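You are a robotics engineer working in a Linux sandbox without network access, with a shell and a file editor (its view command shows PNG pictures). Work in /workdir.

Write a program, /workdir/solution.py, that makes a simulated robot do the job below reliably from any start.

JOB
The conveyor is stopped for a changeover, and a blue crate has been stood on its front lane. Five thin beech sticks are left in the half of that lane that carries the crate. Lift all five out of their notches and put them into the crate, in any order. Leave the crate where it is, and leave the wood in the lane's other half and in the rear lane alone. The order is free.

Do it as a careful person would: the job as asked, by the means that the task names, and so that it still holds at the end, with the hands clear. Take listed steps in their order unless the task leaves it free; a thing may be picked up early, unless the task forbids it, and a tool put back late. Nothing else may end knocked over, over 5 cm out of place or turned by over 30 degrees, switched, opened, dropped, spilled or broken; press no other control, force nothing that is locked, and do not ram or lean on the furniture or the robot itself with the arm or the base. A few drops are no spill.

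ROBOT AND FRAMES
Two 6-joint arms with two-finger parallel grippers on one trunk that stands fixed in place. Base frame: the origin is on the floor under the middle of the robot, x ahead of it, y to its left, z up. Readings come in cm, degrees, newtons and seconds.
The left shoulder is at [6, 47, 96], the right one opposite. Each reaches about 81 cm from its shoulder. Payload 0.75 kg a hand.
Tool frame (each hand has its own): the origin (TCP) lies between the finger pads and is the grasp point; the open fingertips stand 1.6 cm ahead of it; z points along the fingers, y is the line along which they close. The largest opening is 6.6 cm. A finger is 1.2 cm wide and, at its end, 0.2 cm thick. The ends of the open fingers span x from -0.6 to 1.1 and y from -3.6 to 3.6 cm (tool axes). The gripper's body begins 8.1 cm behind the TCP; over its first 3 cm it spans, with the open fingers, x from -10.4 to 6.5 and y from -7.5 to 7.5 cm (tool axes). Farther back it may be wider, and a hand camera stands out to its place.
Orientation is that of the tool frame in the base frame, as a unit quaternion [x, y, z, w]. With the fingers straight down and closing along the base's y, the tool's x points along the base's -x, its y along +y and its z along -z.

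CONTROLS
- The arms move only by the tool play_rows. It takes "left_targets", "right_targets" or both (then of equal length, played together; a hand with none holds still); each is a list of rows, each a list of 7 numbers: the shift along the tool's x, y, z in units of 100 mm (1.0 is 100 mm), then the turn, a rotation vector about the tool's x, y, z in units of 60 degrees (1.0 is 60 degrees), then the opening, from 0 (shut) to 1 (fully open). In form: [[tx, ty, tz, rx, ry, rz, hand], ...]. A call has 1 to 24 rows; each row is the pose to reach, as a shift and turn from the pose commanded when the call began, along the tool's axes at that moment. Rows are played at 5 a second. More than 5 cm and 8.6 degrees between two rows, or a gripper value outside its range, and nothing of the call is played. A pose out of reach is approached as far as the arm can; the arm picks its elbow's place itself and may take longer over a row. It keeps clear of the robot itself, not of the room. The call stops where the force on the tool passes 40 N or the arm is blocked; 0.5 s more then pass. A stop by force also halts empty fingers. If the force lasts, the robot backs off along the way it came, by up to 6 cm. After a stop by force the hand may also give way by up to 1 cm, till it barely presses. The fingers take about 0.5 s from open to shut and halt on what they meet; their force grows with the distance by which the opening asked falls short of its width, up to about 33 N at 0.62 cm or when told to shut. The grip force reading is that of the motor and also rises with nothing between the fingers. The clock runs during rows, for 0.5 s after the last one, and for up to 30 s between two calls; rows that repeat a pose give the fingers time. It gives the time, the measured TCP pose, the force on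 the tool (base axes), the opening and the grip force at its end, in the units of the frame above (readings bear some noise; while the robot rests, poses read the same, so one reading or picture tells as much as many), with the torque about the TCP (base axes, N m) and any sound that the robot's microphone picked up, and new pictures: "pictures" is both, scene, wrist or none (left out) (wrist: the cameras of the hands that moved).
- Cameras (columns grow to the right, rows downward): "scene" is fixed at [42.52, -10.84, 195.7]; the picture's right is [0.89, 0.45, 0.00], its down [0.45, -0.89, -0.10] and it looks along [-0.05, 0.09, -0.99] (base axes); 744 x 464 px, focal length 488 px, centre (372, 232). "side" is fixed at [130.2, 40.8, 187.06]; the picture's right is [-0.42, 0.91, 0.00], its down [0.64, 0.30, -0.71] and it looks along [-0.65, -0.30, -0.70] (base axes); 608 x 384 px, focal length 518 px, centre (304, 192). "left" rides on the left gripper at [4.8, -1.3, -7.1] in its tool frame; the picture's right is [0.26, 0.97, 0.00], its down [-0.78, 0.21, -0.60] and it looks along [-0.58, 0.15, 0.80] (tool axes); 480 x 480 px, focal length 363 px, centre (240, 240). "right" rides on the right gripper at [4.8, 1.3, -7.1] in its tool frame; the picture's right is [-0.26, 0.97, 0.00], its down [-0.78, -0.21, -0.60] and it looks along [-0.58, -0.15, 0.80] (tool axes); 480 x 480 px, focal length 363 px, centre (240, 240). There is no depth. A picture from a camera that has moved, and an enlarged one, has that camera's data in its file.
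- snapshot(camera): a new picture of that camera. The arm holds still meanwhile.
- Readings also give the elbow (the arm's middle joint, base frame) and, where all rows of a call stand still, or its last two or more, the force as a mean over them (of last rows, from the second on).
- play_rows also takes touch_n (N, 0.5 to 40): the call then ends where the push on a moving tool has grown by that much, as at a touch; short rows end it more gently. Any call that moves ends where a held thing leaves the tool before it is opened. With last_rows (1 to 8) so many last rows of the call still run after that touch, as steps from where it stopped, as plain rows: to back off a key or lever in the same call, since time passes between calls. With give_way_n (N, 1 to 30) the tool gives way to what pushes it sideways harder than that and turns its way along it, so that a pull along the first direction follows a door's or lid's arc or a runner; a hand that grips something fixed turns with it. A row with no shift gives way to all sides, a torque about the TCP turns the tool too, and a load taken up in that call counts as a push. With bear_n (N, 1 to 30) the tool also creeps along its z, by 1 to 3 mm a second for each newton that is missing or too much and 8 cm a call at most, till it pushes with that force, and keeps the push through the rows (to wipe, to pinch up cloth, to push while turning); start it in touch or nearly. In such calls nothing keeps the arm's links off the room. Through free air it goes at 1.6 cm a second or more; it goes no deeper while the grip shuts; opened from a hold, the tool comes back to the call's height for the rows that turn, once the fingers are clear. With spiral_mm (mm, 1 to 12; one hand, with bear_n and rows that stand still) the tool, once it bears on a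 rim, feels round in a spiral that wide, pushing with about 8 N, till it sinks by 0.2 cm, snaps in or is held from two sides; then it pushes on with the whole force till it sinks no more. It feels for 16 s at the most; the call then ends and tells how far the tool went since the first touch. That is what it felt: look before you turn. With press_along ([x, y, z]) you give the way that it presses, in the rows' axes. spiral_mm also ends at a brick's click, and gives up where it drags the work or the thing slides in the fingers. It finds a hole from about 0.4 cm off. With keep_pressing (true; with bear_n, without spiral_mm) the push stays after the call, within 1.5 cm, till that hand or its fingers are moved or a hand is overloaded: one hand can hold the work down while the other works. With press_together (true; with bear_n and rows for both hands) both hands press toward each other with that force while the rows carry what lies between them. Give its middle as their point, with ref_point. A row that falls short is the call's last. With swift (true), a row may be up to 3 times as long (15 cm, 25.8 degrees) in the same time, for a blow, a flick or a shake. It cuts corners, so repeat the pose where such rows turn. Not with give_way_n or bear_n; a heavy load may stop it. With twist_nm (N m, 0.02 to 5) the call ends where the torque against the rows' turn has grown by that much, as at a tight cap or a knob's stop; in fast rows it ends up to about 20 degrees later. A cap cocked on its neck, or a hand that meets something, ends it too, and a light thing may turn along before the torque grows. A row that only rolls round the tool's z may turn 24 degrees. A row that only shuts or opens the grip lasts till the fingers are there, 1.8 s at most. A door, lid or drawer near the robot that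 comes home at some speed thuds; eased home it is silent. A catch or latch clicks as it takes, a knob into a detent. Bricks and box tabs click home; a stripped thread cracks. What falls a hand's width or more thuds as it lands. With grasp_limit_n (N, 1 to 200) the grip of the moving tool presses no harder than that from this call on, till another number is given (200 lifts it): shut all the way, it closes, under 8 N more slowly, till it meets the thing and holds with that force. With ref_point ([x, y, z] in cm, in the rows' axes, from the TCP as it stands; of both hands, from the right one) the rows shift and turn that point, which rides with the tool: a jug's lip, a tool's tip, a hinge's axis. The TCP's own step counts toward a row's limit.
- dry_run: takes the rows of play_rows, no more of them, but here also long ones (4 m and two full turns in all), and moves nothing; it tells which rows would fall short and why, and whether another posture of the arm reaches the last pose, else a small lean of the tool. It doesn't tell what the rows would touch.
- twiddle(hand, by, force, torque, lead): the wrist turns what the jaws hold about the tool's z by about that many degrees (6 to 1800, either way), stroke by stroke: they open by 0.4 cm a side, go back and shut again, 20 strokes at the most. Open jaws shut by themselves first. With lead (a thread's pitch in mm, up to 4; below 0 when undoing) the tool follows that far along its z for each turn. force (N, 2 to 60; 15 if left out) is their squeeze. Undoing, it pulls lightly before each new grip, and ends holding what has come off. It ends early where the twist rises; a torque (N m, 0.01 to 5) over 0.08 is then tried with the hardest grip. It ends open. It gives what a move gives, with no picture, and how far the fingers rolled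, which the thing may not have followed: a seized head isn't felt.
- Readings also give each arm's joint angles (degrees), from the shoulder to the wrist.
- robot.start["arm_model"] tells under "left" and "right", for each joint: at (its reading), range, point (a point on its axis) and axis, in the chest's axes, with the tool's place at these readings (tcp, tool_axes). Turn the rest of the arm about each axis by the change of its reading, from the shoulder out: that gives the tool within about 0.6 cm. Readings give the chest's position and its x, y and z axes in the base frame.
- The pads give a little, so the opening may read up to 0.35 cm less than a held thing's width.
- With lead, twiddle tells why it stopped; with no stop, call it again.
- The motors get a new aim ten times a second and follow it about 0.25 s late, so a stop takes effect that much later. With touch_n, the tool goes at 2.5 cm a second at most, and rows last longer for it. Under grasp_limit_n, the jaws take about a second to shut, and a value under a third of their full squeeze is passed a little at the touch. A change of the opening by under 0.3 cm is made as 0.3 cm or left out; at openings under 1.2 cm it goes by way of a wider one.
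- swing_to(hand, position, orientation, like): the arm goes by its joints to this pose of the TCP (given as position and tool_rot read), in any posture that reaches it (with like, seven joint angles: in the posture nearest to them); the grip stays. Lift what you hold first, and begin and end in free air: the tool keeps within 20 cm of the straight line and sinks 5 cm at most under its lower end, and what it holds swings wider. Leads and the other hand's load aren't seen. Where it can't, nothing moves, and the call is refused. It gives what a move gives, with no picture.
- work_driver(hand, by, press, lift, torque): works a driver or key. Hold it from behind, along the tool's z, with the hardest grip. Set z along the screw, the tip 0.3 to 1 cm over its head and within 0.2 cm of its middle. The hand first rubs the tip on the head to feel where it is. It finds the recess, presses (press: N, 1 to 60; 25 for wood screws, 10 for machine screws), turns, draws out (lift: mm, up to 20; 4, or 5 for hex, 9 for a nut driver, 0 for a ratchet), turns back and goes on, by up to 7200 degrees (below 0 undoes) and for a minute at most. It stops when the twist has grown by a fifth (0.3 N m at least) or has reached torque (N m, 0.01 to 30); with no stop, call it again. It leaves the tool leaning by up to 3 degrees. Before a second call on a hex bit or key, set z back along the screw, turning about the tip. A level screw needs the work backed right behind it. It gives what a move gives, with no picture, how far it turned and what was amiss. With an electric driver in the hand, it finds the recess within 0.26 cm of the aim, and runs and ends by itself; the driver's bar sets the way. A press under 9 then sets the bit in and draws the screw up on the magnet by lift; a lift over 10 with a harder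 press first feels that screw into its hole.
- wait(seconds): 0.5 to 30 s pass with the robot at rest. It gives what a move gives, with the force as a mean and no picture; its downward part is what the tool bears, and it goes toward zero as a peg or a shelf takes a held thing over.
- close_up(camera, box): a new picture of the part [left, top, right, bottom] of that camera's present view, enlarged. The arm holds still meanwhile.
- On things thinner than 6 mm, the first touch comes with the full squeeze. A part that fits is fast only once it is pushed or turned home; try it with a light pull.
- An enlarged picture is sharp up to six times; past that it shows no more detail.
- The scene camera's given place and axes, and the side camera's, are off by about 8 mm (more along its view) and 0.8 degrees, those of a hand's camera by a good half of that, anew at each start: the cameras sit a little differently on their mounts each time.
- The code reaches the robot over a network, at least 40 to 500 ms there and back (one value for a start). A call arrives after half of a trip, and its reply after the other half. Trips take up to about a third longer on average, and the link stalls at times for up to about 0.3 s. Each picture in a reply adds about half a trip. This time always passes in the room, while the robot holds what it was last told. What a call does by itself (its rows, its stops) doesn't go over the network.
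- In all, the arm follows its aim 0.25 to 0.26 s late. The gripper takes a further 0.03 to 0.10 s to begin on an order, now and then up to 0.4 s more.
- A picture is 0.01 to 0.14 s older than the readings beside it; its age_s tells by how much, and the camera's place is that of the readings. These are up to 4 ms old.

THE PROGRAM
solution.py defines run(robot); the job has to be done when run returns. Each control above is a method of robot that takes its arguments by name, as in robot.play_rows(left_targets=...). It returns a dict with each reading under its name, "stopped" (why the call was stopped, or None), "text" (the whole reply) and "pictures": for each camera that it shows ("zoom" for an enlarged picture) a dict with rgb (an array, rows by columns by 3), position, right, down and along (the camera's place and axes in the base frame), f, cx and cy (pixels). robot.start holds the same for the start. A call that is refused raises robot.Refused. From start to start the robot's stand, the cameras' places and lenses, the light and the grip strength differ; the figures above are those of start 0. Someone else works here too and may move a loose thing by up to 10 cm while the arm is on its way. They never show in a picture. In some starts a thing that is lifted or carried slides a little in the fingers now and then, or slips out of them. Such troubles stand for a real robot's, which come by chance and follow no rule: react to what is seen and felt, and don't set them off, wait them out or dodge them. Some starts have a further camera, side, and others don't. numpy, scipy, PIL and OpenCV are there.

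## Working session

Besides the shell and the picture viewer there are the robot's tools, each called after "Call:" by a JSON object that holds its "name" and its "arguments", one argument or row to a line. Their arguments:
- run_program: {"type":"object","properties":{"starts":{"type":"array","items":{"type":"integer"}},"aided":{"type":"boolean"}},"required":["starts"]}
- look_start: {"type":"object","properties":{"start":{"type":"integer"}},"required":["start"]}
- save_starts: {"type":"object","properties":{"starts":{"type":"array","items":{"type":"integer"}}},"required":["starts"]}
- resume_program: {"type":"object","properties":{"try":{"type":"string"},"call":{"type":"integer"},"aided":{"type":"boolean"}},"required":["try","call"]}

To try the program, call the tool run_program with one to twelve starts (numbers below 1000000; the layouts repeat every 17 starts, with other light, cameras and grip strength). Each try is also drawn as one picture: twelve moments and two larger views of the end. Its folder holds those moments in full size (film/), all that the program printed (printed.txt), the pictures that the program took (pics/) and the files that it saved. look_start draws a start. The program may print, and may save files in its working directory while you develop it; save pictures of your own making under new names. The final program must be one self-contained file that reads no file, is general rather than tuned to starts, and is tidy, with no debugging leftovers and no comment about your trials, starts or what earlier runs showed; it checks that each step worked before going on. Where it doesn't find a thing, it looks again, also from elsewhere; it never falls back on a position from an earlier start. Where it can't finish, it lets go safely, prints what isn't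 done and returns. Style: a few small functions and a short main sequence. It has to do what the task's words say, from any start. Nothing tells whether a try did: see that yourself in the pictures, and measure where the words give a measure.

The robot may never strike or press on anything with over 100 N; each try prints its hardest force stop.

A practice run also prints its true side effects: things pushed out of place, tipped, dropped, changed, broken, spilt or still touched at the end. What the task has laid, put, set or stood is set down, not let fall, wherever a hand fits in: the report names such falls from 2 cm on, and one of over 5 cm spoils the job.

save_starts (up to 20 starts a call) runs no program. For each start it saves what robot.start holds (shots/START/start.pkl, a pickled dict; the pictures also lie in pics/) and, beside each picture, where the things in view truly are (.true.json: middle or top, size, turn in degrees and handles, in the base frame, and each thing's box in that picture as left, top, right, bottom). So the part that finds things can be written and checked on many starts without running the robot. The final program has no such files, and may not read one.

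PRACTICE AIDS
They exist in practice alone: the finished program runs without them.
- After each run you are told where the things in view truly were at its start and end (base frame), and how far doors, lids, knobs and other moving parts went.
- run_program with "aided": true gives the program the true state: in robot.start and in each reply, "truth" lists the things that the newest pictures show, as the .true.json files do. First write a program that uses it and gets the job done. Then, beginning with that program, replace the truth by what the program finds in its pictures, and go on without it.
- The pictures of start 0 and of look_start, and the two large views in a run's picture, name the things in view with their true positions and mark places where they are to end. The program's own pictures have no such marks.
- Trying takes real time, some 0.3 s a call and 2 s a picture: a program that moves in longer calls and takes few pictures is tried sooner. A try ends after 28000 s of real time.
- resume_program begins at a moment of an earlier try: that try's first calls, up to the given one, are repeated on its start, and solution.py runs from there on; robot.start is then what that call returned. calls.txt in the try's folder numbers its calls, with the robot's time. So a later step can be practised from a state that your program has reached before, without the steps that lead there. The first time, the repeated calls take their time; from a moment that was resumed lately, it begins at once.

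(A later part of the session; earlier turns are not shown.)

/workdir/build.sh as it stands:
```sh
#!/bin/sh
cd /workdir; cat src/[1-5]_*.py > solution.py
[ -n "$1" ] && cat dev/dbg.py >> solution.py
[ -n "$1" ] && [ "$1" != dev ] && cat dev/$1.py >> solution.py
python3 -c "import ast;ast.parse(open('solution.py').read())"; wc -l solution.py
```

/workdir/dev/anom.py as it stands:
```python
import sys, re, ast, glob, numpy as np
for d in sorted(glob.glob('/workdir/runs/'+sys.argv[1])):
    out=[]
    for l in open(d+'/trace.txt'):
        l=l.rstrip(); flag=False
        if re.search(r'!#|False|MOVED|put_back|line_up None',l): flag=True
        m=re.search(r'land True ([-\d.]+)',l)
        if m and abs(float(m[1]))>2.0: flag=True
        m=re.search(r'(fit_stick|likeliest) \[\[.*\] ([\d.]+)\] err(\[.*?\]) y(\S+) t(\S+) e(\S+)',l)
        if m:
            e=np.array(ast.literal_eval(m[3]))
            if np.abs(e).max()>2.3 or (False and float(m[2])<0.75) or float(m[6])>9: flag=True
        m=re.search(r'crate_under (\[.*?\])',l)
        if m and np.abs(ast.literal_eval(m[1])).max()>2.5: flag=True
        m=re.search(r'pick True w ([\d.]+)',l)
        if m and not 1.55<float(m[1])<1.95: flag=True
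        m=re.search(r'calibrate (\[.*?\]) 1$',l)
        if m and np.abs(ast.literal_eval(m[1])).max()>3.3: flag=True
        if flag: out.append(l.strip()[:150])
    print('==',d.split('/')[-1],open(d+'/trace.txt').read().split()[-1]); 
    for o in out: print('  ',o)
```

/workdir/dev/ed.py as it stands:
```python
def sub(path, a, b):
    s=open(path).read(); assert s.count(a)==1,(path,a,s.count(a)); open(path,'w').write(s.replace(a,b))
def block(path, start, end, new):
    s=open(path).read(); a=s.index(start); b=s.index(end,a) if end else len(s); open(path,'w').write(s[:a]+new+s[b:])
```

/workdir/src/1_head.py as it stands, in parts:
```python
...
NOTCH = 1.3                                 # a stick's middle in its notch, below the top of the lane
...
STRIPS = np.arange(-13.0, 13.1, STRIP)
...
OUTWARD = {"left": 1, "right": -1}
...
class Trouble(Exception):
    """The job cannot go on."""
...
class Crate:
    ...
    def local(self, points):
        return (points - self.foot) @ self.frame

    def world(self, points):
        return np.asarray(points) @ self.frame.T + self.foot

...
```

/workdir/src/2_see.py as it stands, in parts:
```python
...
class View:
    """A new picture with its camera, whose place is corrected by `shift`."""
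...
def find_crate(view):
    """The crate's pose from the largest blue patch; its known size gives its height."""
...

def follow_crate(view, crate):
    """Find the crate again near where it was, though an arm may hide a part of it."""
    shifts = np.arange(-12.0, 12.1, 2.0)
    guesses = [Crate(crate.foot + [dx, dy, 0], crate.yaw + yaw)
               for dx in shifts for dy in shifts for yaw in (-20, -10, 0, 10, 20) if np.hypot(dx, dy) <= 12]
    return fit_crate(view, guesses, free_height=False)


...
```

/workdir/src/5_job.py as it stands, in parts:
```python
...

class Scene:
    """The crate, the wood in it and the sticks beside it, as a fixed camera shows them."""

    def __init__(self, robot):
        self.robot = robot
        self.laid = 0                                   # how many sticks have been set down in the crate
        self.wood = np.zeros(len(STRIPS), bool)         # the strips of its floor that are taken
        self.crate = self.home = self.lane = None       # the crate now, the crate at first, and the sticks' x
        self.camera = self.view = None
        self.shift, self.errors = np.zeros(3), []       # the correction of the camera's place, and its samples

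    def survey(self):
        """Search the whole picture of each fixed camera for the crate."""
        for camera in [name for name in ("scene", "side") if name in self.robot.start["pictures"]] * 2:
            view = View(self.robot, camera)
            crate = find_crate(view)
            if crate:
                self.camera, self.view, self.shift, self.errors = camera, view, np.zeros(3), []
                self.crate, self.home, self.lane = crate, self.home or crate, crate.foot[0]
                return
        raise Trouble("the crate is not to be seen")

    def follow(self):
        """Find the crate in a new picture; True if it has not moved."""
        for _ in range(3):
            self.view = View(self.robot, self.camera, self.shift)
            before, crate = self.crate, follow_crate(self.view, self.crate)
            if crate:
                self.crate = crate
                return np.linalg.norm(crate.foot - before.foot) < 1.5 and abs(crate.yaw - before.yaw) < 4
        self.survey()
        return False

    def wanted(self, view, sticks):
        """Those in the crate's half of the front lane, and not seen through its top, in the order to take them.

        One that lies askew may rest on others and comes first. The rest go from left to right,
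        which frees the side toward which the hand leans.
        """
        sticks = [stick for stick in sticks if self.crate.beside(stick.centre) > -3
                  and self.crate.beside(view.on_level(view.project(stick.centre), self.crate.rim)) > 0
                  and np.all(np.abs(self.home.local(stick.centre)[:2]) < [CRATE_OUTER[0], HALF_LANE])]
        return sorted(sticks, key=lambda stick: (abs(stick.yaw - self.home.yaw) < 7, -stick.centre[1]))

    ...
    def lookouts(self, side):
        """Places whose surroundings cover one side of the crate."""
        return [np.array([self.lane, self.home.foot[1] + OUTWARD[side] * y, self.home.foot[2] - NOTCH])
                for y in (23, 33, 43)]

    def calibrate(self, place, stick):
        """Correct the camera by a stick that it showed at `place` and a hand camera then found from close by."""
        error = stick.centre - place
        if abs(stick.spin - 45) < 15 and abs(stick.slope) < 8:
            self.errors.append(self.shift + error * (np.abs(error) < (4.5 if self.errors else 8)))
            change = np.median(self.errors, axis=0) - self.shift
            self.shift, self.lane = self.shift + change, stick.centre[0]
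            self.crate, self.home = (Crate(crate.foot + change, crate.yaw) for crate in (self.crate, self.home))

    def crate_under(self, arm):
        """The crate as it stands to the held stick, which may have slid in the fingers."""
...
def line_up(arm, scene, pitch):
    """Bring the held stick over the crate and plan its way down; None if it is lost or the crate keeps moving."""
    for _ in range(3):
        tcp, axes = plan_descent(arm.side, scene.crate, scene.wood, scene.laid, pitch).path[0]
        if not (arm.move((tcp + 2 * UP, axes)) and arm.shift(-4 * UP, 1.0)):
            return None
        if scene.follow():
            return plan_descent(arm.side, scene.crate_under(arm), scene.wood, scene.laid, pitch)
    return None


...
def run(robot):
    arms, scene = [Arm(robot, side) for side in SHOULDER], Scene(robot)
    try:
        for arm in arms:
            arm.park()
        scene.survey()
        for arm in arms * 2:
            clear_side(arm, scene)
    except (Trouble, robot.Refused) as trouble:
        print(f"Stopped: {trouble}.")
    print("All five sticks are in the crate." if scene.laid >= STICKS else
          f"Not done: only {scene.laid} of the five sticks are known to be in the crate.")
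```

View /workdir/v/a.png

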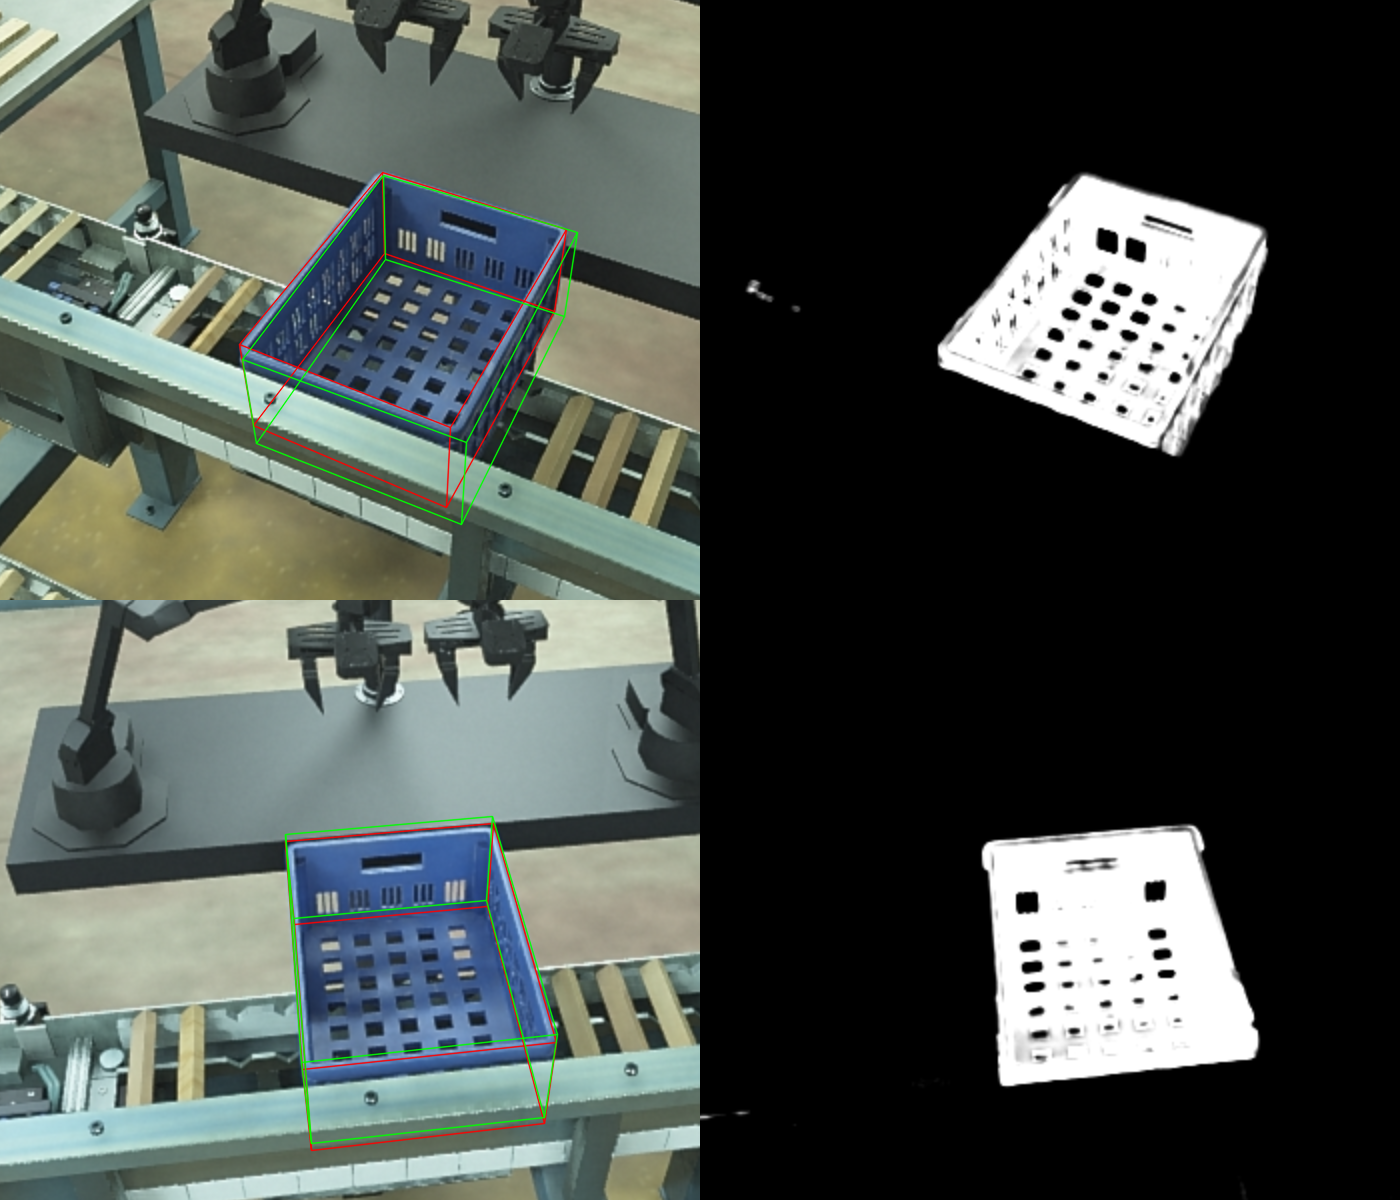

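```bash
cd /workdir && cat > /tmp/e.py <<'E'
import sys; sys.path.insert(0,'dev')
from ed import *
H,S,P,A,J='src/1_head.py','src/2_see.py','src/3_plan.py','src/4_arm.py','src/5_job.py'
block(J,'class Scene:','    def wanted(','''class Scene:
    """The crate, the wood in it and the sticks beside it, as the overhead camera shows them."""

    def __init__(self, robot):
        self.robot, self.view = robot, None
        self.crate = self.home = None                   # where the crate is, and where it was first seen
        self.lane = 0.0                                 # how far the sticks' middles lie ahead of the crate's
        self.laid = 0                                   # how many sticks have been set down in the crate
        self.wood = np.zeros(len(STRIPS), bool)         # the strips of its floor that are taken
        self.shift, self.errors = np.zeros(3), []       # the correction of the camera's place, and its samples

    def guesses(self):
        """Where the crate may be: where it was, or else where either fixed camera shows a blue box."""
        yield from [self.crate] * 2
        for camera in [name for name in ("scene", "side") if name in self.robot.start["pictures"]] * 2:
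            yield find_crate(View(self.robot, camera, self.shift))

    def follow(self):
        """Find the crate in a new picture from overhead; True if it has not moved."""
        for guess in filter(None, self.guesses()):
            self.view = View(self.robot, "scene", self.shift)
            crate = fit_crate_near(self.view, guess)
            if crate:
                before, self.crate, self.home = self.crate or crate, crate, self.home or crate
                return np.linalg.norm(crate.foot - before.foot) < 1.5 and abs(crate.yaw - before.yaw) < 4
        raise Trouble("the crate is not to be seen")

''')
sub(J,'''        return [np.array([self.lane, self.home.foot[1] + OUTWARD[side] * y, self.home.foot[2] - NOTCH])
                for y in (23, 33, 43)]
''','''        return [self.home.world([self.lane, OUTWARD[side] * y, -NOTCH]) for y in (23, 33, 43)]
''')
sub(J,'''            self.shift, self.lane = self.shift + change, stick.centre[0]
            self.crate, self.home = (Crate(crate.foot + change, crate.yaw) for crate in (self.crate, self.home))
''','''            self.crate, self.home = (Crate(crate.foot + change, crate.yaw) for crate in (self.crate, self.home))
            self.shift, self.lane = self.shift + change, self.home.local(stick.centre)[0]
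''')
sub(J,'scene.survey()','scene.follow()')
sub(S,'''def follow_crate(view, crate):
    """Find the crate again near where it was, though an arm may hide a part of it."""''','''def fit_crate_near(view, crate):
    """Find the crate near a given pose and at its height, though an arm may hide a part of it."""''')
E
python3 /tmp/e.py; sed -i 's/follow_crate/fit_crate_near/' dev/t_under*.py; ./build.sh side
```

```text
868 solution.py
```

Call:
{"name": "run_program", "arguments": {
  "starts": [0,211],
  "aided": true
}}

```text
start 0: the program ran to its end; ended at 318 s after 252 calls; force stops 0; side effects: none; picture: runs/027_start0/film.png
truly, at the start (base frame, cm): thin beech stretcher middle [49.5, 25.1, 72.5], turned 0.0 degrees; good crate top [42.0, 1.5, 75.0], turned 0.0 degrees; thin beech stretcher middle [49.6, 31.8, 72.5], turned 0.0 degrees; thin beech stretcher middle [49.4, 38.6, 72.5], turned 0.0 degrees; stained beech stretcher middle [49.4, -28.8, 72.5], turned 0.0 degrees; thin beech stretcher middle [49.6, -35.6, 72.5], turned 0.0 degrees; blue crate middle [42.0, 1.5, 82.3], turned 0.0 degrees
truly, at the end (base frame, cm): thin beech stretcher middle [41.7, -1.8, 76.6], turned 0.0 degrees; good crate top [41.8, 2.0, 75.0], turned 0.0 degrees; thin beech stretcher middle [40.7, -6.0, 76.6], turned -1.0 degrees; thin beech stretcher middle [41.7, -9.1, 76.6], turned 3.0 degrees; stained beech stretcher middle [41.3, 9.1, 75.9], turned 6.0 degrees; thin beech stretcher middle [41.7, 3.9, 76.6], turned 3.0 degrees; pressure knob middle [27.5, -55.7, 70.5], turned to 1440.0 degrees (shut 0.0, open 1440.0)
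truly, parts that move: pressure knob turns from 0 (shut) to 1440 (open) degrees: 1440 at the start, 1440 to 1440 on the way, 1440 at the end; walking beam slides from 0 (shut) to 67 (open) mm: 0 at the start, 0 to 0 on the way, 0 at the end; beam lift slides from 0 (shut) to 61 (open) mm: -0 at the start, -0 to -0 on the way, -0 at the end
All five sticks are in the crate.

start 211: the program ran to its end; ended at 418 s after 255 calls; force stops 0; side effects: none; picture: runs/027_start211/film.png
truly, at the start (base frame, cm): thin beech stretcher middle [54.5, 20.1, 72.5], turned 0.0 degrees; good crate top [47.0, -3.5, 75.0], turned 0.0 degrees; thin beech stretcher middle [54.6, 26.8, 72.5], turned 0.0 degrees; thin beech stretcher middle [54.4, 33.6, 72.5], turned 0.0 degrees; stained beech stretcher middle [54.4, -33.8, 72.5], turned 0.0 degrees; thin beech stretcher middle [54.6, -40.6, 72.5], turned 0.0 degrees; blue crate middle [47.0, -3.5, 82.3], turned 0.0 degrees
truly, at the end (base frame, cm): thin beech stretcher middle [44.7, -5.8, 76.6], turned 0.0 degrees; good crate top [46.8, -3.5, 75.0], turned 0.0 degrees; thin beech stretcher middle [45.3, -10.7, 76.6], turned -2.0 degrees; thin beech stretcher middle [44.4, -13.7, 75.9], turned -2.0 degrees; stained beech stretcher middle [45.2, 4.2, 76.6], turned 1.0 degrees; thin beech stretcher middle [45.9, -0.4, 76.6], turned 3.0 degrees; pressure knob middle [32.5, -60.7, 70.5], turned to 1440.0 degrees (shut 0.0, open 1440.0)
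truly, parts that move: pressure knob turns from 0 (shut) to 1440 (open) degrees: 1440 at the start, 1440 to 1440 on the way, 1440 at the end; walking beam slides from 0 (shut) to 67 (open) mm: 0 at the start, 0 to 0 on the way, 0 at the end; beam lift slides from 0 (shut) to 61 (open) mm: -0 at the start, -0 to -0 on the way, -0 at the end
All five sticks are in the crate.
```

```bash
cd /workdir && python3 dev/anom.py '027_*' | head -30; grep -h "places" runs/027_*/trace.txt | cut -c1-150 | sed -n '1,2p;10,12p'
```

```text
== 027_start0 39.4
   #54 follow MOVED [[41.8,2.0,73.5],-0.3] err[-0.1,0.0,-0.3]
== 027_start211 37.9
   #65 pick True w 3.09
   #70 fit_stick [[[45.3,-2.0,99.0],-5.5,-0.5,67.3] 0.7] err[-0.5,-0.2,-0.3] y-6 t63 e9.6
 #6 places [[49.7,39.0,69.4] [49.8,32.1,69.4] [49.8,25.2,69.4]] crate [[43.2,1.7,70.7],0.3] err[1.2,0.2,-3.1] wood []
 #54 places [[48.5,32.0,72.2] [48.4,25.1,72.2]] crate [[41.8,2.0,73.5],-0.3] err[-0.1,0.0,-0.3] wood [[-9.25 -7.25]]
 #6 places [[55.1,34.5,71.5] [55.4,27.7,71.5] [55.3,20.8,71.5]] crate [[48.2,-3.1,72.8],0.6] err[1.2,0.4,-1.0] wood []
 #54 places [[54.1,26.9,72.3] [54.1,20.0,72.3]] crate [[46.8,-3.8,73.6],0.6] err[-0.1,-0.4,-0.2] wood [[-6.25 -3.25]]
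 #103 places [[54.1,20.4,72.0]] crate [[46.9,-3.4,73.3],0.6] err[-0.0,0.0,-0.5] wood [[-10.0 -3.5]]
```

```bash
cd /workdir && ./build.sh && awk 'length>120{print FILENAME": "FNR": "length}' solution.py; grep -n "print\|open(\|truth\|DEBUG\|pickle" solution.py; sed -n '/^# -* moving/,/^# -* the job/p' solution.py | sed -n '28,125p'; sed -n '/^def lay/,$p' solution.py
```

```text
797 solution.py
795:        print(f"Stopped: {trouble}.")
796:    print("All five sticks are in the crate." if scene.laid >= STICKS else
        return self.opening == 0 and self.width > 0.8

    def look(self):
        return View(self.robot, self.side)

    def play(self, poses):
        """Play up to 24 poses as rows; False if the call was stopped or fell well short."""
        position, axes = self.aim
        rows = [[*((to - position) @ axes / 10), *Rotation.from_matrix(axes.T @ turned).as_rotvec(degrees=True) / 60,
                 self.opening / FULL_OPENING] for to, turned in poses]
        self.reply = self.robot.play_rows(**{f"{self.side}_targets": np.array(rows).tolist()})
        stopped, short = self.reply["stopped"], "out of reach" in self.reply["text"]
        self.aim = self.pose if stopped or short else poses[-1]
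        return not stopped and np.linalg.norm(self.aim[0] - poses[-1][0]) < 3

    def line(self, pose, step):
        """Go straight to a pose at `step` cm a row; False if stopped on the way."""
        position, axes = self.aim
        way, swing = pose[0] - position, Rotation.from_matrix(axes.T @ pose[1]).as_rotvec(degrees=True)
        count = int(np.ceil(max(np.linalg.norm(way) / step, np.linalg.norm(swing) / min(6, 4 * step), 1)))
        rows = [(position + way * part, axes @ Rotation.from_rotvec(swing * part, degrees=True).as_matrix())
                for part in np.arange(1, count + 1) / count]
        return all(self.play(rows[first:first + 24]) for first in range(0, count, 24))

    def move(self, *poses, step=3.0):
        """Go through the poses; False if the way is blocked or a held stick is lost.

        The joints' friction can pass for a force, so one stop is not yet taken for a block.
        """
        loaded = self.holding
        for pose in poses:
            arrived = any(self.line(pose, step) or self.holding != loaded for _ in range(3))
            if not arrived or self.holding != loaded:
                return False
        return True

    def shift(self, offset, step):
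        return self.move((self.aim[0] + offset, self.aim[1]), step=step)

    def corrected(self, pose):
        """The command that brings the tool to a pose, if it keeps trailing its command as it does now."""
        (aim, aim_axes), (position, axes) = self.aim, self.pose
        return pose[0] + aim - position, aim_axes @ axes.T @ pose[1]

    def creep(self, pose):
        """Go slowly and exactly to a pose; a touch within about a centimetre of it counts as being there."""
        command = self.corrected(pose)
        return any(self.line(command, 1.0) or np.linalg.norm(self.pose[0] - pose[0]) < 1.2 for _ in range(3))

    def land(self, height):
        """Step straight down till the tool stays behind its command, as it does when it bears on something.

        Well above the expected `height` it takes a firmer push. False if nothing bears the stick near there.
        """
        least_lag = np.inf
        for _ in range(25):
            self.line((self.aim[0] - 0.6 * UP, self.aim[1]), 0.3)
            if not self.holding or self.height < height - 4:
                break
            lag = self.height - self.aim[0][2]
            least_lag = min(least_lag, lag)
            if lag - least_lag > (1.0 if self.height < height + 1.5 else 2.0):
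                return self.shift((lag - least_lag) * UP, 0.5) and self.height < height + 6
            if self.reply["stopped"] and "held thing" not in self.reply["stopped"]:
                return self.height < height + 6
        return False

    def grip(self, opening):
        self.opening = opening
        self.play([self.aim] * 2)

    def let_go(self):
        """Open just enough to free the stick and draw the fingers back from it."""
        self.grip(min(max(self.width + 1.2, 3.9), FULL_OPENING))
        self.shift(-5 * self.aim[1][:, 2], 1.5)

    def rise_to(self, height):
        """Go straight up; if the arm can't as it stands, it sets the hand upright on the way."""
        above = np.array([*self.aim[0][:2], height])
        return self.aim[0][2] >= height or self.move((above, self.aim[1])) or self.move((above, hand_axes()))

    def park(self):
        """Stand back beside the shoulder with the hand open, out of the fixed cameras' way."""
        self.opening = FULL_OPENING
        self.move((SHOULDER[self.side] * [1, 0.8, 1] + [16, 0, 12], hand_axes()), step=4.0)


# ---------------------------------------------------------------- the job
def lay(arm, scene, pitch):
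    """Carry the gripped stick into the crate, let go of it once it is borne there, and count it."""
    tcp, axes = arm.aim
    lifted = arm.move((scene.crate.kept_off(tcp + 5 * UP, 6), axes), step=1.0)
    if not (lifted and arm.rise_to(scene.crate.rim + CARRY)):
        return
    for _ in range(3):
        descent = line_up(arm, scene, pitch) if arm.holding else None
        if descent:
            if descend(arm, scene, descent) and set_down(arm, descent):
                arm.let_go()
                scene.laid += 1
            arm.move(*[pose for pose in descent.path[::-1] if pose[0][2] > arm.height])


def put_back(arm, pose, rim):
    """Set the held stick down where it was taken or, if the hand can't get there, where it is."""
    tcp, axes = pose
    over = np.array([*tcp[:2], rim + CARRY])
    if arm.rise_to(over[2]) and arm.move((over, axes), (tcp + 8 * UP, axes), step=2.0):
        arm.creep((tcp + 5 * UP, axes))
    arm.land(tcp[2] + 1)
    arm.let_go()


def fetch(arm, scene):
    """Try to take one stick from this arm's side to the crate; False if that side has none."""
    scene.follow()
    scene.wood = wood_in_crate(scene.view, scene.crate)
    places = scene.places(arm.side)
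    sticks = spot(arm, scene, places + (scene.lookouts(arm.side) if scene.laid < STICKS else []))
    if not sticks:
        return False
    scene.follow()
    pitch = min(PITCHES, key=lambda p: plan_descent(arm.side, scene.crate, scene.wood, scene.laid, p).cost + p / 12)
    stick = pick(arm, scene, sticks, pitch)
    if stick:
        origin = arm.pose
        if places:
            scene.calibrate(places[0], stick)
        try:
            lay(arm, scene, pitch)
        finally:
            if arm.holding:
                put_back(arm, origin, scene.crate.rim)
    return True


def clear_side(arm, scene):
    """Fetch the sticks on this arm's side of the crate till none is left; a lost one is looked for again."""
    for _ in range(STICKS + 2):
        try:
            if not fetch(arm, scene):
                return
        finally:
            if not arm.rise_to(scene.crate.rim + 8):
                raise Trouble(f"the {arm.side} hand can't be lifted clear")
            arm.park()


def run(robot):
    arms, scene = [Arm(robot, side) for side in SHOULDER], Scene(robot)
    try:
        for arm in arms:
            arm.park()
        scene.follow()
        for arm in arms * 2:
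            clear_side(arm, scene)
    except (Trouble, robot.Refused) as trouble:
        print(f"Stopped: {trouble}.")
    print("All five sticks are in the crate." if scene.laid >= STICKS else
          f"Not done: only {scene.laid} of the five sticks are known to be in the crate.")
```

Call:
{"name": "run_program", "arguments": {
  "starts": [1000,1001,1002,1003,1004,1005,1006,1007,1008,1009,1010,1014]
}}

```text
start 1000: the program ran to its end; ended at 364 s after 262 calls; force stops 0; side effects: none; picture: runs/028_start1000/film.png
truly, at the start (base frame, cm): thin beech stretcher middle [54.5, 25.1, 72.5], turned 0.0 degrees; good crate top [47.0, 1.5, 75.0], turned 0.0 degrees; thin beech stretcher middle [54.6, 31.8, 72.5], turned 0.0 degrees; thin beech stretcher middle [54.4, 38.6, 72.5], turned 0.0 degrees; stained beech stretcher middle [54.4, -28.8, 72.5], turned 0.0 degrees; thin beech stretcher middle [54.6, -35.6, 72.5], turned 0.0 degrees; blue crate middle [47.0, 1.5, 82.3], turned 0.0 degrees
truly, at the end (base frame, cm): thin beech stretcher middle [44.7, -2.9, 76.6], turned -3.0 degrees; good crate top [46.7, 1.8, 75.0], turned 0.0 degrees; thin beech stretcher middle [44.9, -6.9, 76.6], turned -1.0 degrees; thin beech stretcher middle [44.7, -9.4, 76.6], turned 0.0 degrees; stained beech stretcher middle [44.8, 7.9, 76.6], turned -4.0 degrees; thin beech stretcher middle [45.4, 2.5, 76.6], turned -1.0 degrees; pressure knob middle [32.5, -55.7, 70.5], turned to 1440.0 degrees (shut 0.0, open 1440.0)
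truly, parts that move: pressure knob turns from 0 (shut) to 1440 (open) degrees: 1440 at the start, 1440 to 1440 on the way, 1440 at the end; walking beam slides from 0 (shut) to 67 (open) mm: 0 at the start, 0 to 0 on the way, 0 at the end; beam lift slides from 0 (shut) to 61 (open) mm: -0 at the start, -0 to -0 on the way, -0 at the end
All five sticks are in the crate.

start 1001: the program ran to its end; ended at 348 s after 252 calls; force stops 0; side effects: none; picture: runs/028_start1001/film.png
truly, at the start (base frame, cm): thin beech stretcher middle [54.5, 25.1, 72.5], turned 0.0 degrees; good crate top [47.0, 1.5, 75.0], turned 0.0 degrees; thin beech stretcher middle [54.6, 31.8, 72.5], turned 0.0 degrees; thin beech stretcher middle [54.5, 38.5, 72.5], turned 0.0 degrees; stained beech stretcher middle [54.4, -28.9, 72.5], turned 0.0 degrees; thin beech stretcher middle [54.6, -35.6, 72.5], turned 0.0 degrees; blue crate middle [47.0, 1.5, 82.3], turned 0.0 degrees
truly, at the end (base frame, cm): thin beech stretcher middle [45.1, -3.9, 76.6], turned 2.0 degrees; good crate top [46.9, 1.6, 75.0], turned 0.0 degrees; thin beech stretcher middle [45.8, -6.3, 76.6], turned 2.0 degrees; thin beech stretcher middle [45.9, -8.9, 75.9], turned 2.0 degrees; stained beech stretcher middle [45.6, 6.7, 75.9], turned -3.0 degrees; thin beech stretcher middle [45.3, 1.8, 76.6], turned -1.0 degrees; pressure knob middle [32.5, -55.7, 70.5], turned to 1440.0 degrees (shut 0.0, open 1440.0)
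truly, parts that move: pressure knob turns from 0 (shut) to 1440 (open) degrees: 1440 at the start, 1440 to 1440 on the way, 1440 at the end; walking beam slides from 0 (shut) to 67 (open) mm: 0 at the start, 0 to 0 on the way, 0 at the end; beam lift slides from 0 (shut) to 61 (open) mm: -0 at the start, -0 to -0 on the way, -0 at the end
All five sticks are in the crate.

start 1002: the program ran to its end; ended at 361 s after 260 calls; force stops 0; side effects: none; picture: runs/028_start1002/film.png
truly, at the start (base frame, cm): thin beech stretcher middle [54.5, 25.1, 72.5], turned 0.0 degrees; good crate top [47.0, 1.5, 75.0], turned 0.0 degrees; thin beech stretcher middle [54.6, 31.8, 72.5], turned 0.0 degrees; thin beech stretcher middle [54.5, 38.5, 72.5], turned 0.0 degrees; stained beech stretcher middle [54.4, -28.9, 72.5], turned 0.0 degrees; thin beech stretcher middle [54.6, -35.6, 72.5], turned 0.0 degrees; blue crate middle [47.0, 1.5, 82.3], turned 0.0 degrees
truly, at the end (base frame, cm): thin beech stretcher middle [45.1, -4.2, 76.6], turned 6.0 degrees; good crate top [46.7, 1.6, 75.0], turned 0.0 degrees; thin beech stretcher middle [45.3, -6.1, 76.6], turned 6.0 degrees; thin beech stretcher middle [45.4, -8.4, 76.6], turned 5.0 degrees; stained beech stretcher middle [44.7, 6.4, 76.6], turned 1.0 degrees; thin beech stretcher middle [45.1, 1.3, 76.6], turned 1.0 degrees; pressure knob middle [32.5, -55.7, 70.5], turned to 1440.0 degrees (shut 0.0, open 1440.0)
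truly, parts that move: pressure knob turns from 0 (shut) to 1440 (open) degrees: 1440 at the start, 1440 to 1440 on the way, 1440 at the end; walking beam slides from 0 (shut) to 67 (open) mm: 0 at the start, 0 to 0 on the way, 0 at the end; beam lift slides from 0 (shut) to 61 (open) mm: -0 at the start, -0 to -0 on the way, -0 at the end
All five sticks are in the crate.

start 1003: the program ran to its end; ended at 335 s after 258 calls; force stops 0; side effects: none; picture: runs/028_start1003/film.png
truly, at the start (base frame, cm): thin beech stretcher middle [49.5, 25.1, 72.5], turned 0.0 degrees; good crate top [42.0, 1.5, 75.0], turned 0.0 degrees; thin beech stretcher middle [49.6, 31.8, 72.5], turned 0.0 degrees; thin beech stretcher middle [49.5, 38.5, 72.5], turned 0.0 degrees; stained beech stretcher middle [49.4, -28.9, 72.5], turned 0.0 degrees; thin beech stretcher middle [49.6, -35.6, 72.5], turned 0.0 degrees; blue crate middle [42.0, 1.5, 82.3], turned 0.0 degrees
truly, at the end (base frame, cm): thin beech stretcher middle [40.4, -1.7, 76.6], turned -1.0 degrees; good crate top [41.8, 2.4, 75.0], turned -1.0 degrees; thin beech stretcher middle [39.9, -6.1, 76.6], turned 1.0 degrees; thin beech stretcher middle [39.9, -8.9, 76.6], turned 4.0 degrees; stained beech stretcher middle [39.7, 8.7, 76.6], turned 3.0 degrees; thin beech stretcher middle [40.2, 4.4, 76.6], turned 2.0 degrees; pressure knob middle [27.5, -55.7, 70.5], turned to 1440.0 degrees (shut 0.0, open 1440.0)
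truly, parts that move: pressure knob turns from 0 (shut) to 1440 (open) degrees: 1440 at the start, 1440 to 1440 on the way, 1440 at the end; walking beam slides from 0 (shut) to 67 (open) mm: 0 at the start, 0 to 0 on the way, 0 at the end; beam lift slides from 0 (shut) to 61 (open) mm: -0 at the start, -0 to -0 on the way, -0 at the end
All five sticks are in the crate.

start 1004: the program ran to its end; ended at 388 s after 261 calls; force stops 0; side effects: none; picture: runs/028_start1004/film.png
truly, at the start (base frame, cm): thin beech stretcher middle [54.5, 20.1, 72.5], turned 0.0 degrees; good crate top [47.0, -3.5, 75.0], turned 0.0 degrees; thin beech stretcher middle [54.6, 26.8, 72.5], turned 0.0 degrees; thin beech stretcher middle [54.5, 33.5, 72.5], turned 0.0 degrees; stained beech stretcher middle [54.4, -33.9, 72.5], turned 0.0 degrees; thin beech stretcher middle [54.5, -40.6, 72.5], turned 0.0 degrees; blue crate middle [47.0, -3.5, 82.3], turned 0.0 degrees
truly, at the end (base frame, cm): thin beech stretcher middle [43.6, -6.7, 76.6], turned -1.0 degrees; good crate top [46.7, -3.2, 75.0], turned 0.0 degrees; thin beech stretcher middle [44.3, -11.5, 76.6], turned 2.0 degrees; thin beech stretcher middle [44.8, -13.6, 76.6], turned 2.0 degrees; stained beech stretcher middle [45.2, 3.2, 76.6], turned -3.0 degrees; thin beech stretcher middle [47.0, -1.5, 76.6], turned -2.0 degrees
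truly, parts that move: walking beam slides from 0 (shut) to 67 (open) mm: 0 at the start, 0 to 0 on the way, 0 at the end; beam lift slides from 0 (shut) to 61 (open) mm: -0 at the start, -0 to -0 on the way, -0 at the end; pressure knob turns from 0 (shut) to 1440 (open) degrees: 1440 at the start, 1440 to 1440 on the way, 1440 at the end
All five sticks are in the crate.

start 1005: the program ran to its end; ended at 349 s after 251 calls; force stops 0; side effects: none; picture: runs/028_start1005/film.png
truly, at the start (base frame, cm): thin beech stretcher middle [54.5, 25.1, 72.5], turned 0.0 degrees; good crate top [47.0, 1.5, 75.0], turned 0.0 degrees; thin beech stretcher middle [54.6, 31.8, 72.5], turned 0.0 degrees; thin beech stretcher middle [54.4, 38.6, 72.5], turned 0.0 degrees; stained beech stretcher middle [54.4, -28.8, 72.5], turned 0.0 degrees; thin beech stretcher middle [54.6, -35.6, 72.5], turned 0.0 degrees; blue crate middle [47.0, 1.5, 82.3], turned 0.0 degrees
truly, at the end (base frame, cm): thin beech stretcher middle [45.0, -3.8, 76.6], turned 5.0 degrees; good crate top [46.6, 1.7, 75.0], turned 0.0 degrees; thin beech stretcher middle [44.8, -6.9, 76.6], turned 2.0 degrees; thin beech stretcher middle [45.1, -10.0, 75.9], turned 0.0 degrees; stained beech stretcher middle [45.6, 6.2, 75.9], turned -8.0 degrees; thin beech stretcher middle [45.2, 1.4, 76.6], turned -4.0 degrees; pressure knob middle [32.5, -55.7, 70.5], turned to 1440.0 degrees (shut 0.0, open 1440.0)
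truly, parts that move: pressure knob turns from 0 (shut) to 1440 (open) degrees: 1440 at the start, 1440 to 1440 on the way, 1440 at the end; walking beam slides from 0 (shut) to 67 (open) mm: 0 at the start, 0 to 0 on the way, 0 at the end; beam lift slides from 0 (shut) to 61 (open) mm: -0 at the start, -0 to -0 on the way, -0 at the end
All five sticks are in the crate.

start 1006: the program ran to its end; ended at 426 s after 261 calls; force stops 0; side effects: none; picture: runs/028_start1006/film.png
truly, at the start (base frame, cm): thin beech stretcher middle [49.5, 25.1, 72.5], turned 0.0 degrees; good crate top [42.0, 1.5, 75.0], turned 0.0 degrees; thin beech stretcher middle [49.6, 31.8, 72.5], turned 0.0 degrees; thin beech stretcher middle [49.4, 38.6, 72.5], turned 0.0 degrees; stained beech stretcher middle [49.4, -28.8, 72.5], turned 0.0 degrees; thin beech stretcher middle [49.6, -35.6, 72.5], turned 0.0 degrees; blue crate middle [42.0, 1.5, 82.3], turned 0.0 degrees
truly, at the end (base frame, cm): thin beech stretcher middle [41.1, -1.7, 76.6], turned -1.0 degrees; good crate top [41.8, 1.6, 75.0], turned 0.0 degrees; thin beech stretcher middle [40.5, -5.6, 76.6], turned -3.0 degrees; thin beech stretcher middle [40.3, -8.3, 76.6], turned -1.0 degrees; stained beech stretcher middle [39.1, 8.7, 76.6], turned -1.0 degrees; thin beech stretcher middle [39.4, 4.0, 76.6], turned 1.0 degrees; pressure knob middle [27.5, -55.7, 70.5], turned to 1440.0 degrees (shut 0.0, open 1440.0)
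truly, parts that move: pressure knob turns from 0 (shut) to 1440 (open) degrees: 1440 at the start, 1440 to 1440 on the way, 1440 at the end; walking beam slides from 0 (shut) to 67 (open) mm: 0 at the start, 0 to 0 on the way, 0 at the end; beam lift slides from 0 (shut) to 61 (open) mm: -0 at the start, -0 to -0 on the way, -0 at the end
All five sticks are in the crate.

start 1007: the program ran to its end; ended at 364 s after 258 calls; force stops 0; side effects: none; picture: runs/028_start1007/film.png
truly, at the start (base frame, cm): thin beech stretcher middle [54.5, 20.1, 72.5], turned 0.0 degrees; good crate top [47.0, -3.5, 75.0], turned 0.0 degrees; thin beech stretcher middle [54.6, 26.8, 72.5], turned 0.0 degrees; thin beech stretcher middle [54.5, 33.5, 72.5], turned 0.0 degrees; stained beech stretcher middle [54.4, -33.9, 72.5], turned 0.0 degrees; thin beech stretcher middle [54.5, -40.6, 72.5], turned 0.0 degrees; blue crate middle [47.0, -3.5, 82.3], turned 0.0 degrees
truly, at the end (base frame, cm): thin beech stretcher middle [44.7, -7.1, 76.6], turned 1.0 degrees; good crate top [46.7, -3.0, 75.0], turned 0.0 degrees; thin beech stretcher middle [44.9, -11.9, 76.6], turned -2.0 degrees; thin beech stretcher middle [44.9, -14.2, 76.6], turned -3.0 degrees; stained beech stretcher middle [45.4, 2.6, 76.6], turned -3.0 degrees; thin beech stretcher middle [45.3, -1.7, 76.6], turned -1.0 degrees
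truly, parts that move: walking beam slides from 0 (shut) to 67 (open) mm: 0 at the start, 0 to 0 on the way, 0 at the end; beam lift slides from 0 (shut) to 61 (open) mm: -0 at the start, -0 to -0 on the way, -0 at the end; pressure knob turns from 0 (shut) to 1440 (open) degrees: 1440 at the start, 1440 to 1440 on the way, 1440 at the end
All five sticks are in the crate.

start 1008: the program ran to its end; ended at 373 s after 275 calls; force stops 0; side effects: none; picture: runs/028_start1008/film.png
truly, at the start (base frame, cm): thin beech stretcher middle [54.5, 25.1, 72.5], turned 0.0 degrees; good crate top [47.0, 1.5, 75.0], turned 0.0 degrees; thin beech stretcher middle [54.6, 31.8, 72.5], turned 0.0 degrees; thin beech stretcher middle [54.5, 38.5, 72.5], turned 0.0 degrees; stained beech stretcher middle [54.4, -28.9, 72.5], turned 0.0 degrees; thin beech stretcher middle [54.6, -35.6, 72.5], turned 0.0 degrees; blue crate middle [47.0, 1.5, 82.3], turned 0.0 degrees
truly, at the end (base frame, cm): thin beech stretcher middle [45.8, -2.3, 75.9], turned 0.0 degrees; good crate top [46.7, 1.8, 75.0], turned 0.0 degrees; thin beech stretcher middle [45.4, -6.2, 76.6], turned -1.0 degrees; thin beech stretcher middle [45.5, -8.8, 76.6], turned 2.0 degrees; stained beech stretcher middle [45.2, 7.4, 76.6], turned -2.0 degrees; thin beech stretcher middle [45.1, 3.3, 75.9], turned 3.0 degrees; pressure knob middle [32.5, -55.7, 70.5], turned to 1440.0 degrees (shut 0.0, open 1440.0)
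truly, parts that move: pressure knob turns from 0 (shut) to 1440 (open) degrees: 1440 at the start, 1440 to 1440 on the way, 1440 at the end; walking beam slides from 0 (shut) to 67 (open) mm: 0 at the start, 0 to 0 on the way, 0 at the end; beam lift slides from 0 (shut) to 61 (open) mm: -0 at the start, -0 to -0 on the way, -0 at the end
All five sticks are in the crate.

start 1009: the program ran to its end; ended at 356 s after 264 calls; force stops 0; side effects: none; picture: runs/028_start1009/film.png
truly, at the start (base frame, cm): thin beech stretcher middle [49.5, 25.1, 72.5], turned 0.0 degrees; good crate top [42.0, 1.5, 75.0], turned 0.0 degrees; thin beech stretcher middle [49.6, 31.8, 72.5], turned 0.0 degrees; thin beech stretcher middle [49.4, 38.6, 72.5], turned 0.0 degrees; stained beech stretcher middle [49.4, -28.8, 72.5], turned 0.0 degrees; thin beech stretcher middle [49.6, -35.6, 72.5], turned 0.0 degrees; blue crate middle [42.0, 1.5, 82.3], turned 0.0 degrees
truly, at the end (base frame, cm): thin beech stretcher middle [40.8, -3.3, 76.6], turned 1.0 degrees; good crate top [41.8, 1.9, 75.0], turned 0.0 degrees; thin beech stretcher middle [41.0, -7.3, 76.6], turned 3.0 degrees; thin beech stretcher middle [40.7, -9.7, 76.6], turned 2.0 degrees; stained beech stretcher middle [39.8, 8.0, 76.6], turned 2.0 degrees; thin beech stretcher middle [40.3, 3.2, 76.6], turned 0.0 degrees; pressure knob middle [27.5, -55.7, 70.5], turned to 1440.0 degrees (shut 0.0, open 1440.0)
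truly, parts that move: pressure knob turns from 0 (shut) to 1440 (open) degrees: 1440 at the start, 1440 to 1440 on the way, 1440 at the end; walking beam slides from 0 (shut) to 67 (open) mm: 0 at the start, 0 to 0 on the way, 0 at the end; beam lift slides from 0 (shut) to 61 (open) mm: -0 at the start, -0 to -0 on the way, -0 at the end
All five sticks are in the crate.

start 1010: the program ran to its end; ended at 408 s after 262 calls; force stops 0; side effects: none; picture: runs/028_start1010/film.png
truly, at the start (base frame, cm): thin beech stretcher middle [54.5, 20.1, 72.5], turned 0.0 degrees; good crate top [47.0, -3.5, 75.0], turned 0.0 degrees; thin beech stretcher middle [54.6, 26.8, 72.5], turned 0.0 degrees; thin beech stretcher middle [54.5, 33.5, 72.5], turned 0.0 degrees; stained beech stretcher middle [54.4, -33.9, 72.5], turned 0.0 degrees; thin beech stretcher middle [54.5, -40.6, 72.5], turned 0.0 degrees; blue crate middle [47.0, -3.5, 82.3], turned 0.0 degrees
truly, at the end (base frame, cm): thin beech stretcher middle [44.1, -5.9, 76.6], turned -3.0 degrees; good crate top [46.8, -3.2, 75.0], turned 0.0 degrees; thin beech stretcher middle [45.5, -10.0, 75.9], turned -3.0 degrees; thin beech stretcher middle [43.9, -13.3, 76.6], turned -6.0 degrees; stained beech stretcher middle [44.8, 4.3, 75.9], turned 2.0 degrees; thin beech stretcher middle [44.7, -0.9, 76.6], turned 2.0 degrees
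truly, parts that move: walking beam slides from 0 (shut) to 67 (open) mm: 0 at the start, 0 to 0 on the way, 0 at the end; beam lift slides from 0 (shut) to 61 (open) mm: -0 at the start, -0 to -0 on the way, -0 at the end; pressure knob turns from 0 (shut) to 1440 (open) degrees: 1440 at the start, 1440 to 1440 on the way, 1440 at the end
All five sticks are in the crate.

start 1014: the program ran to its end; ended at 373 s after 250 calls; force stops 0; side effects: none; picture: runs/028_start1014/film.png
truly, at the start (base frame, cm): thin beech stretcher middle [59.5, 20.1, 72.5], turned 0.0 degrees; good crate top [52.0, -3.5, 75.0], turned 0.0 degrees; thin beech stretcher middle [59.6, 26.8, 72.5], turned 0.0 degrees; thin beech stretcher middle [59.5, 33.5, 72.5], turned 0.0 degrees; stained beech stretcher middle [59.4, -33.9, 72.5], turned 0.0 degrees; thin beech stretcher middle [59.5, -40.6, 72.5], turned 0.0 degrees; blue crate middle [52.0, -3.5, 82.3], turned 0.0 degrees
truly, at the end (base frame, cm): thin beech stretcher middle [48.9, -5.9, 76.6], turned -3.0 degrees; good crate top [51.3, -2.1, 75.0], turned -2.0 degrees; thin beech stretcher middle [49.0, -10.3, 76.6], turned 4.0 degrees; thin beech stretcher middle [49.2, -12.5, 76.6], turned 5.0 degrees; stained beech stretcher middle [49.9, 5.4, 76.6], turned -4.0 degrees; thin beech stretcher middle [49.4, 0.3, 76.6], turned -1.0 degrees
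truly, parts that move: walking beam slides from 0 (shut) to 67 (open) mm: 0 at the start, 0 to 0 on the way, 0 at the end; beam lift slides from 0 (shut) to 61 (open) mm: -0 at the start, -0 to -0 on the way, -0 at the end; pressure knob turns from 0 (shut) to 1440 (open) degrees: 1440 at the start, 1440 to 1440 on the way, 1440 at the end
All five sticks are in the crate.
```

```bash
cd /workdir && ls runs | tail -15 && wc -l solution.py && for d in runs/028_*; do echo $d $(wc -l < $d/calls.txt) pics=$(ls $d/pics | wc -l) ; cat $d/printed.txt; done
```

```text
026_start211
027_start0
027_start211
028_start1000
028_start1001
028_start1002
028_start1003
028_start1004
028_start1005
028_start1006
028_start1007
028_start1008
028_start1009
028_start1010
028_start1014
797 solution.py
runs/028_start1000 262 pics=96
All five sticks are in the crate.
runs/028_start1001 252 pics=96
All five sticks are in the crate.
runs/028_start1002 260 pics=96
All five sticks are in the crate.
runs/028_start1003 258 pics=96
All five sticks are in the crate.
runs/028_start1004 261 pics=96
All five sticks are in the crate.
runs/028_start1005 251 pics=96
All five sticks are in the crate.
runs/028_start1006 261 pics=96
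All five sticks are in the crate.
runs/028_start1007 258 pics=96
All five sticks are in the crate.
runs/028_start1008 275 pics=106
All five sticks are in the crate.
runs/028_start1009 264 pics=96
All five sticks are in the crate.
runs/028_start1010 262 pics=96
All five sticks are in the crate.
runs/028_start1014 250 pics=96
All five sticks are in the crate.
```

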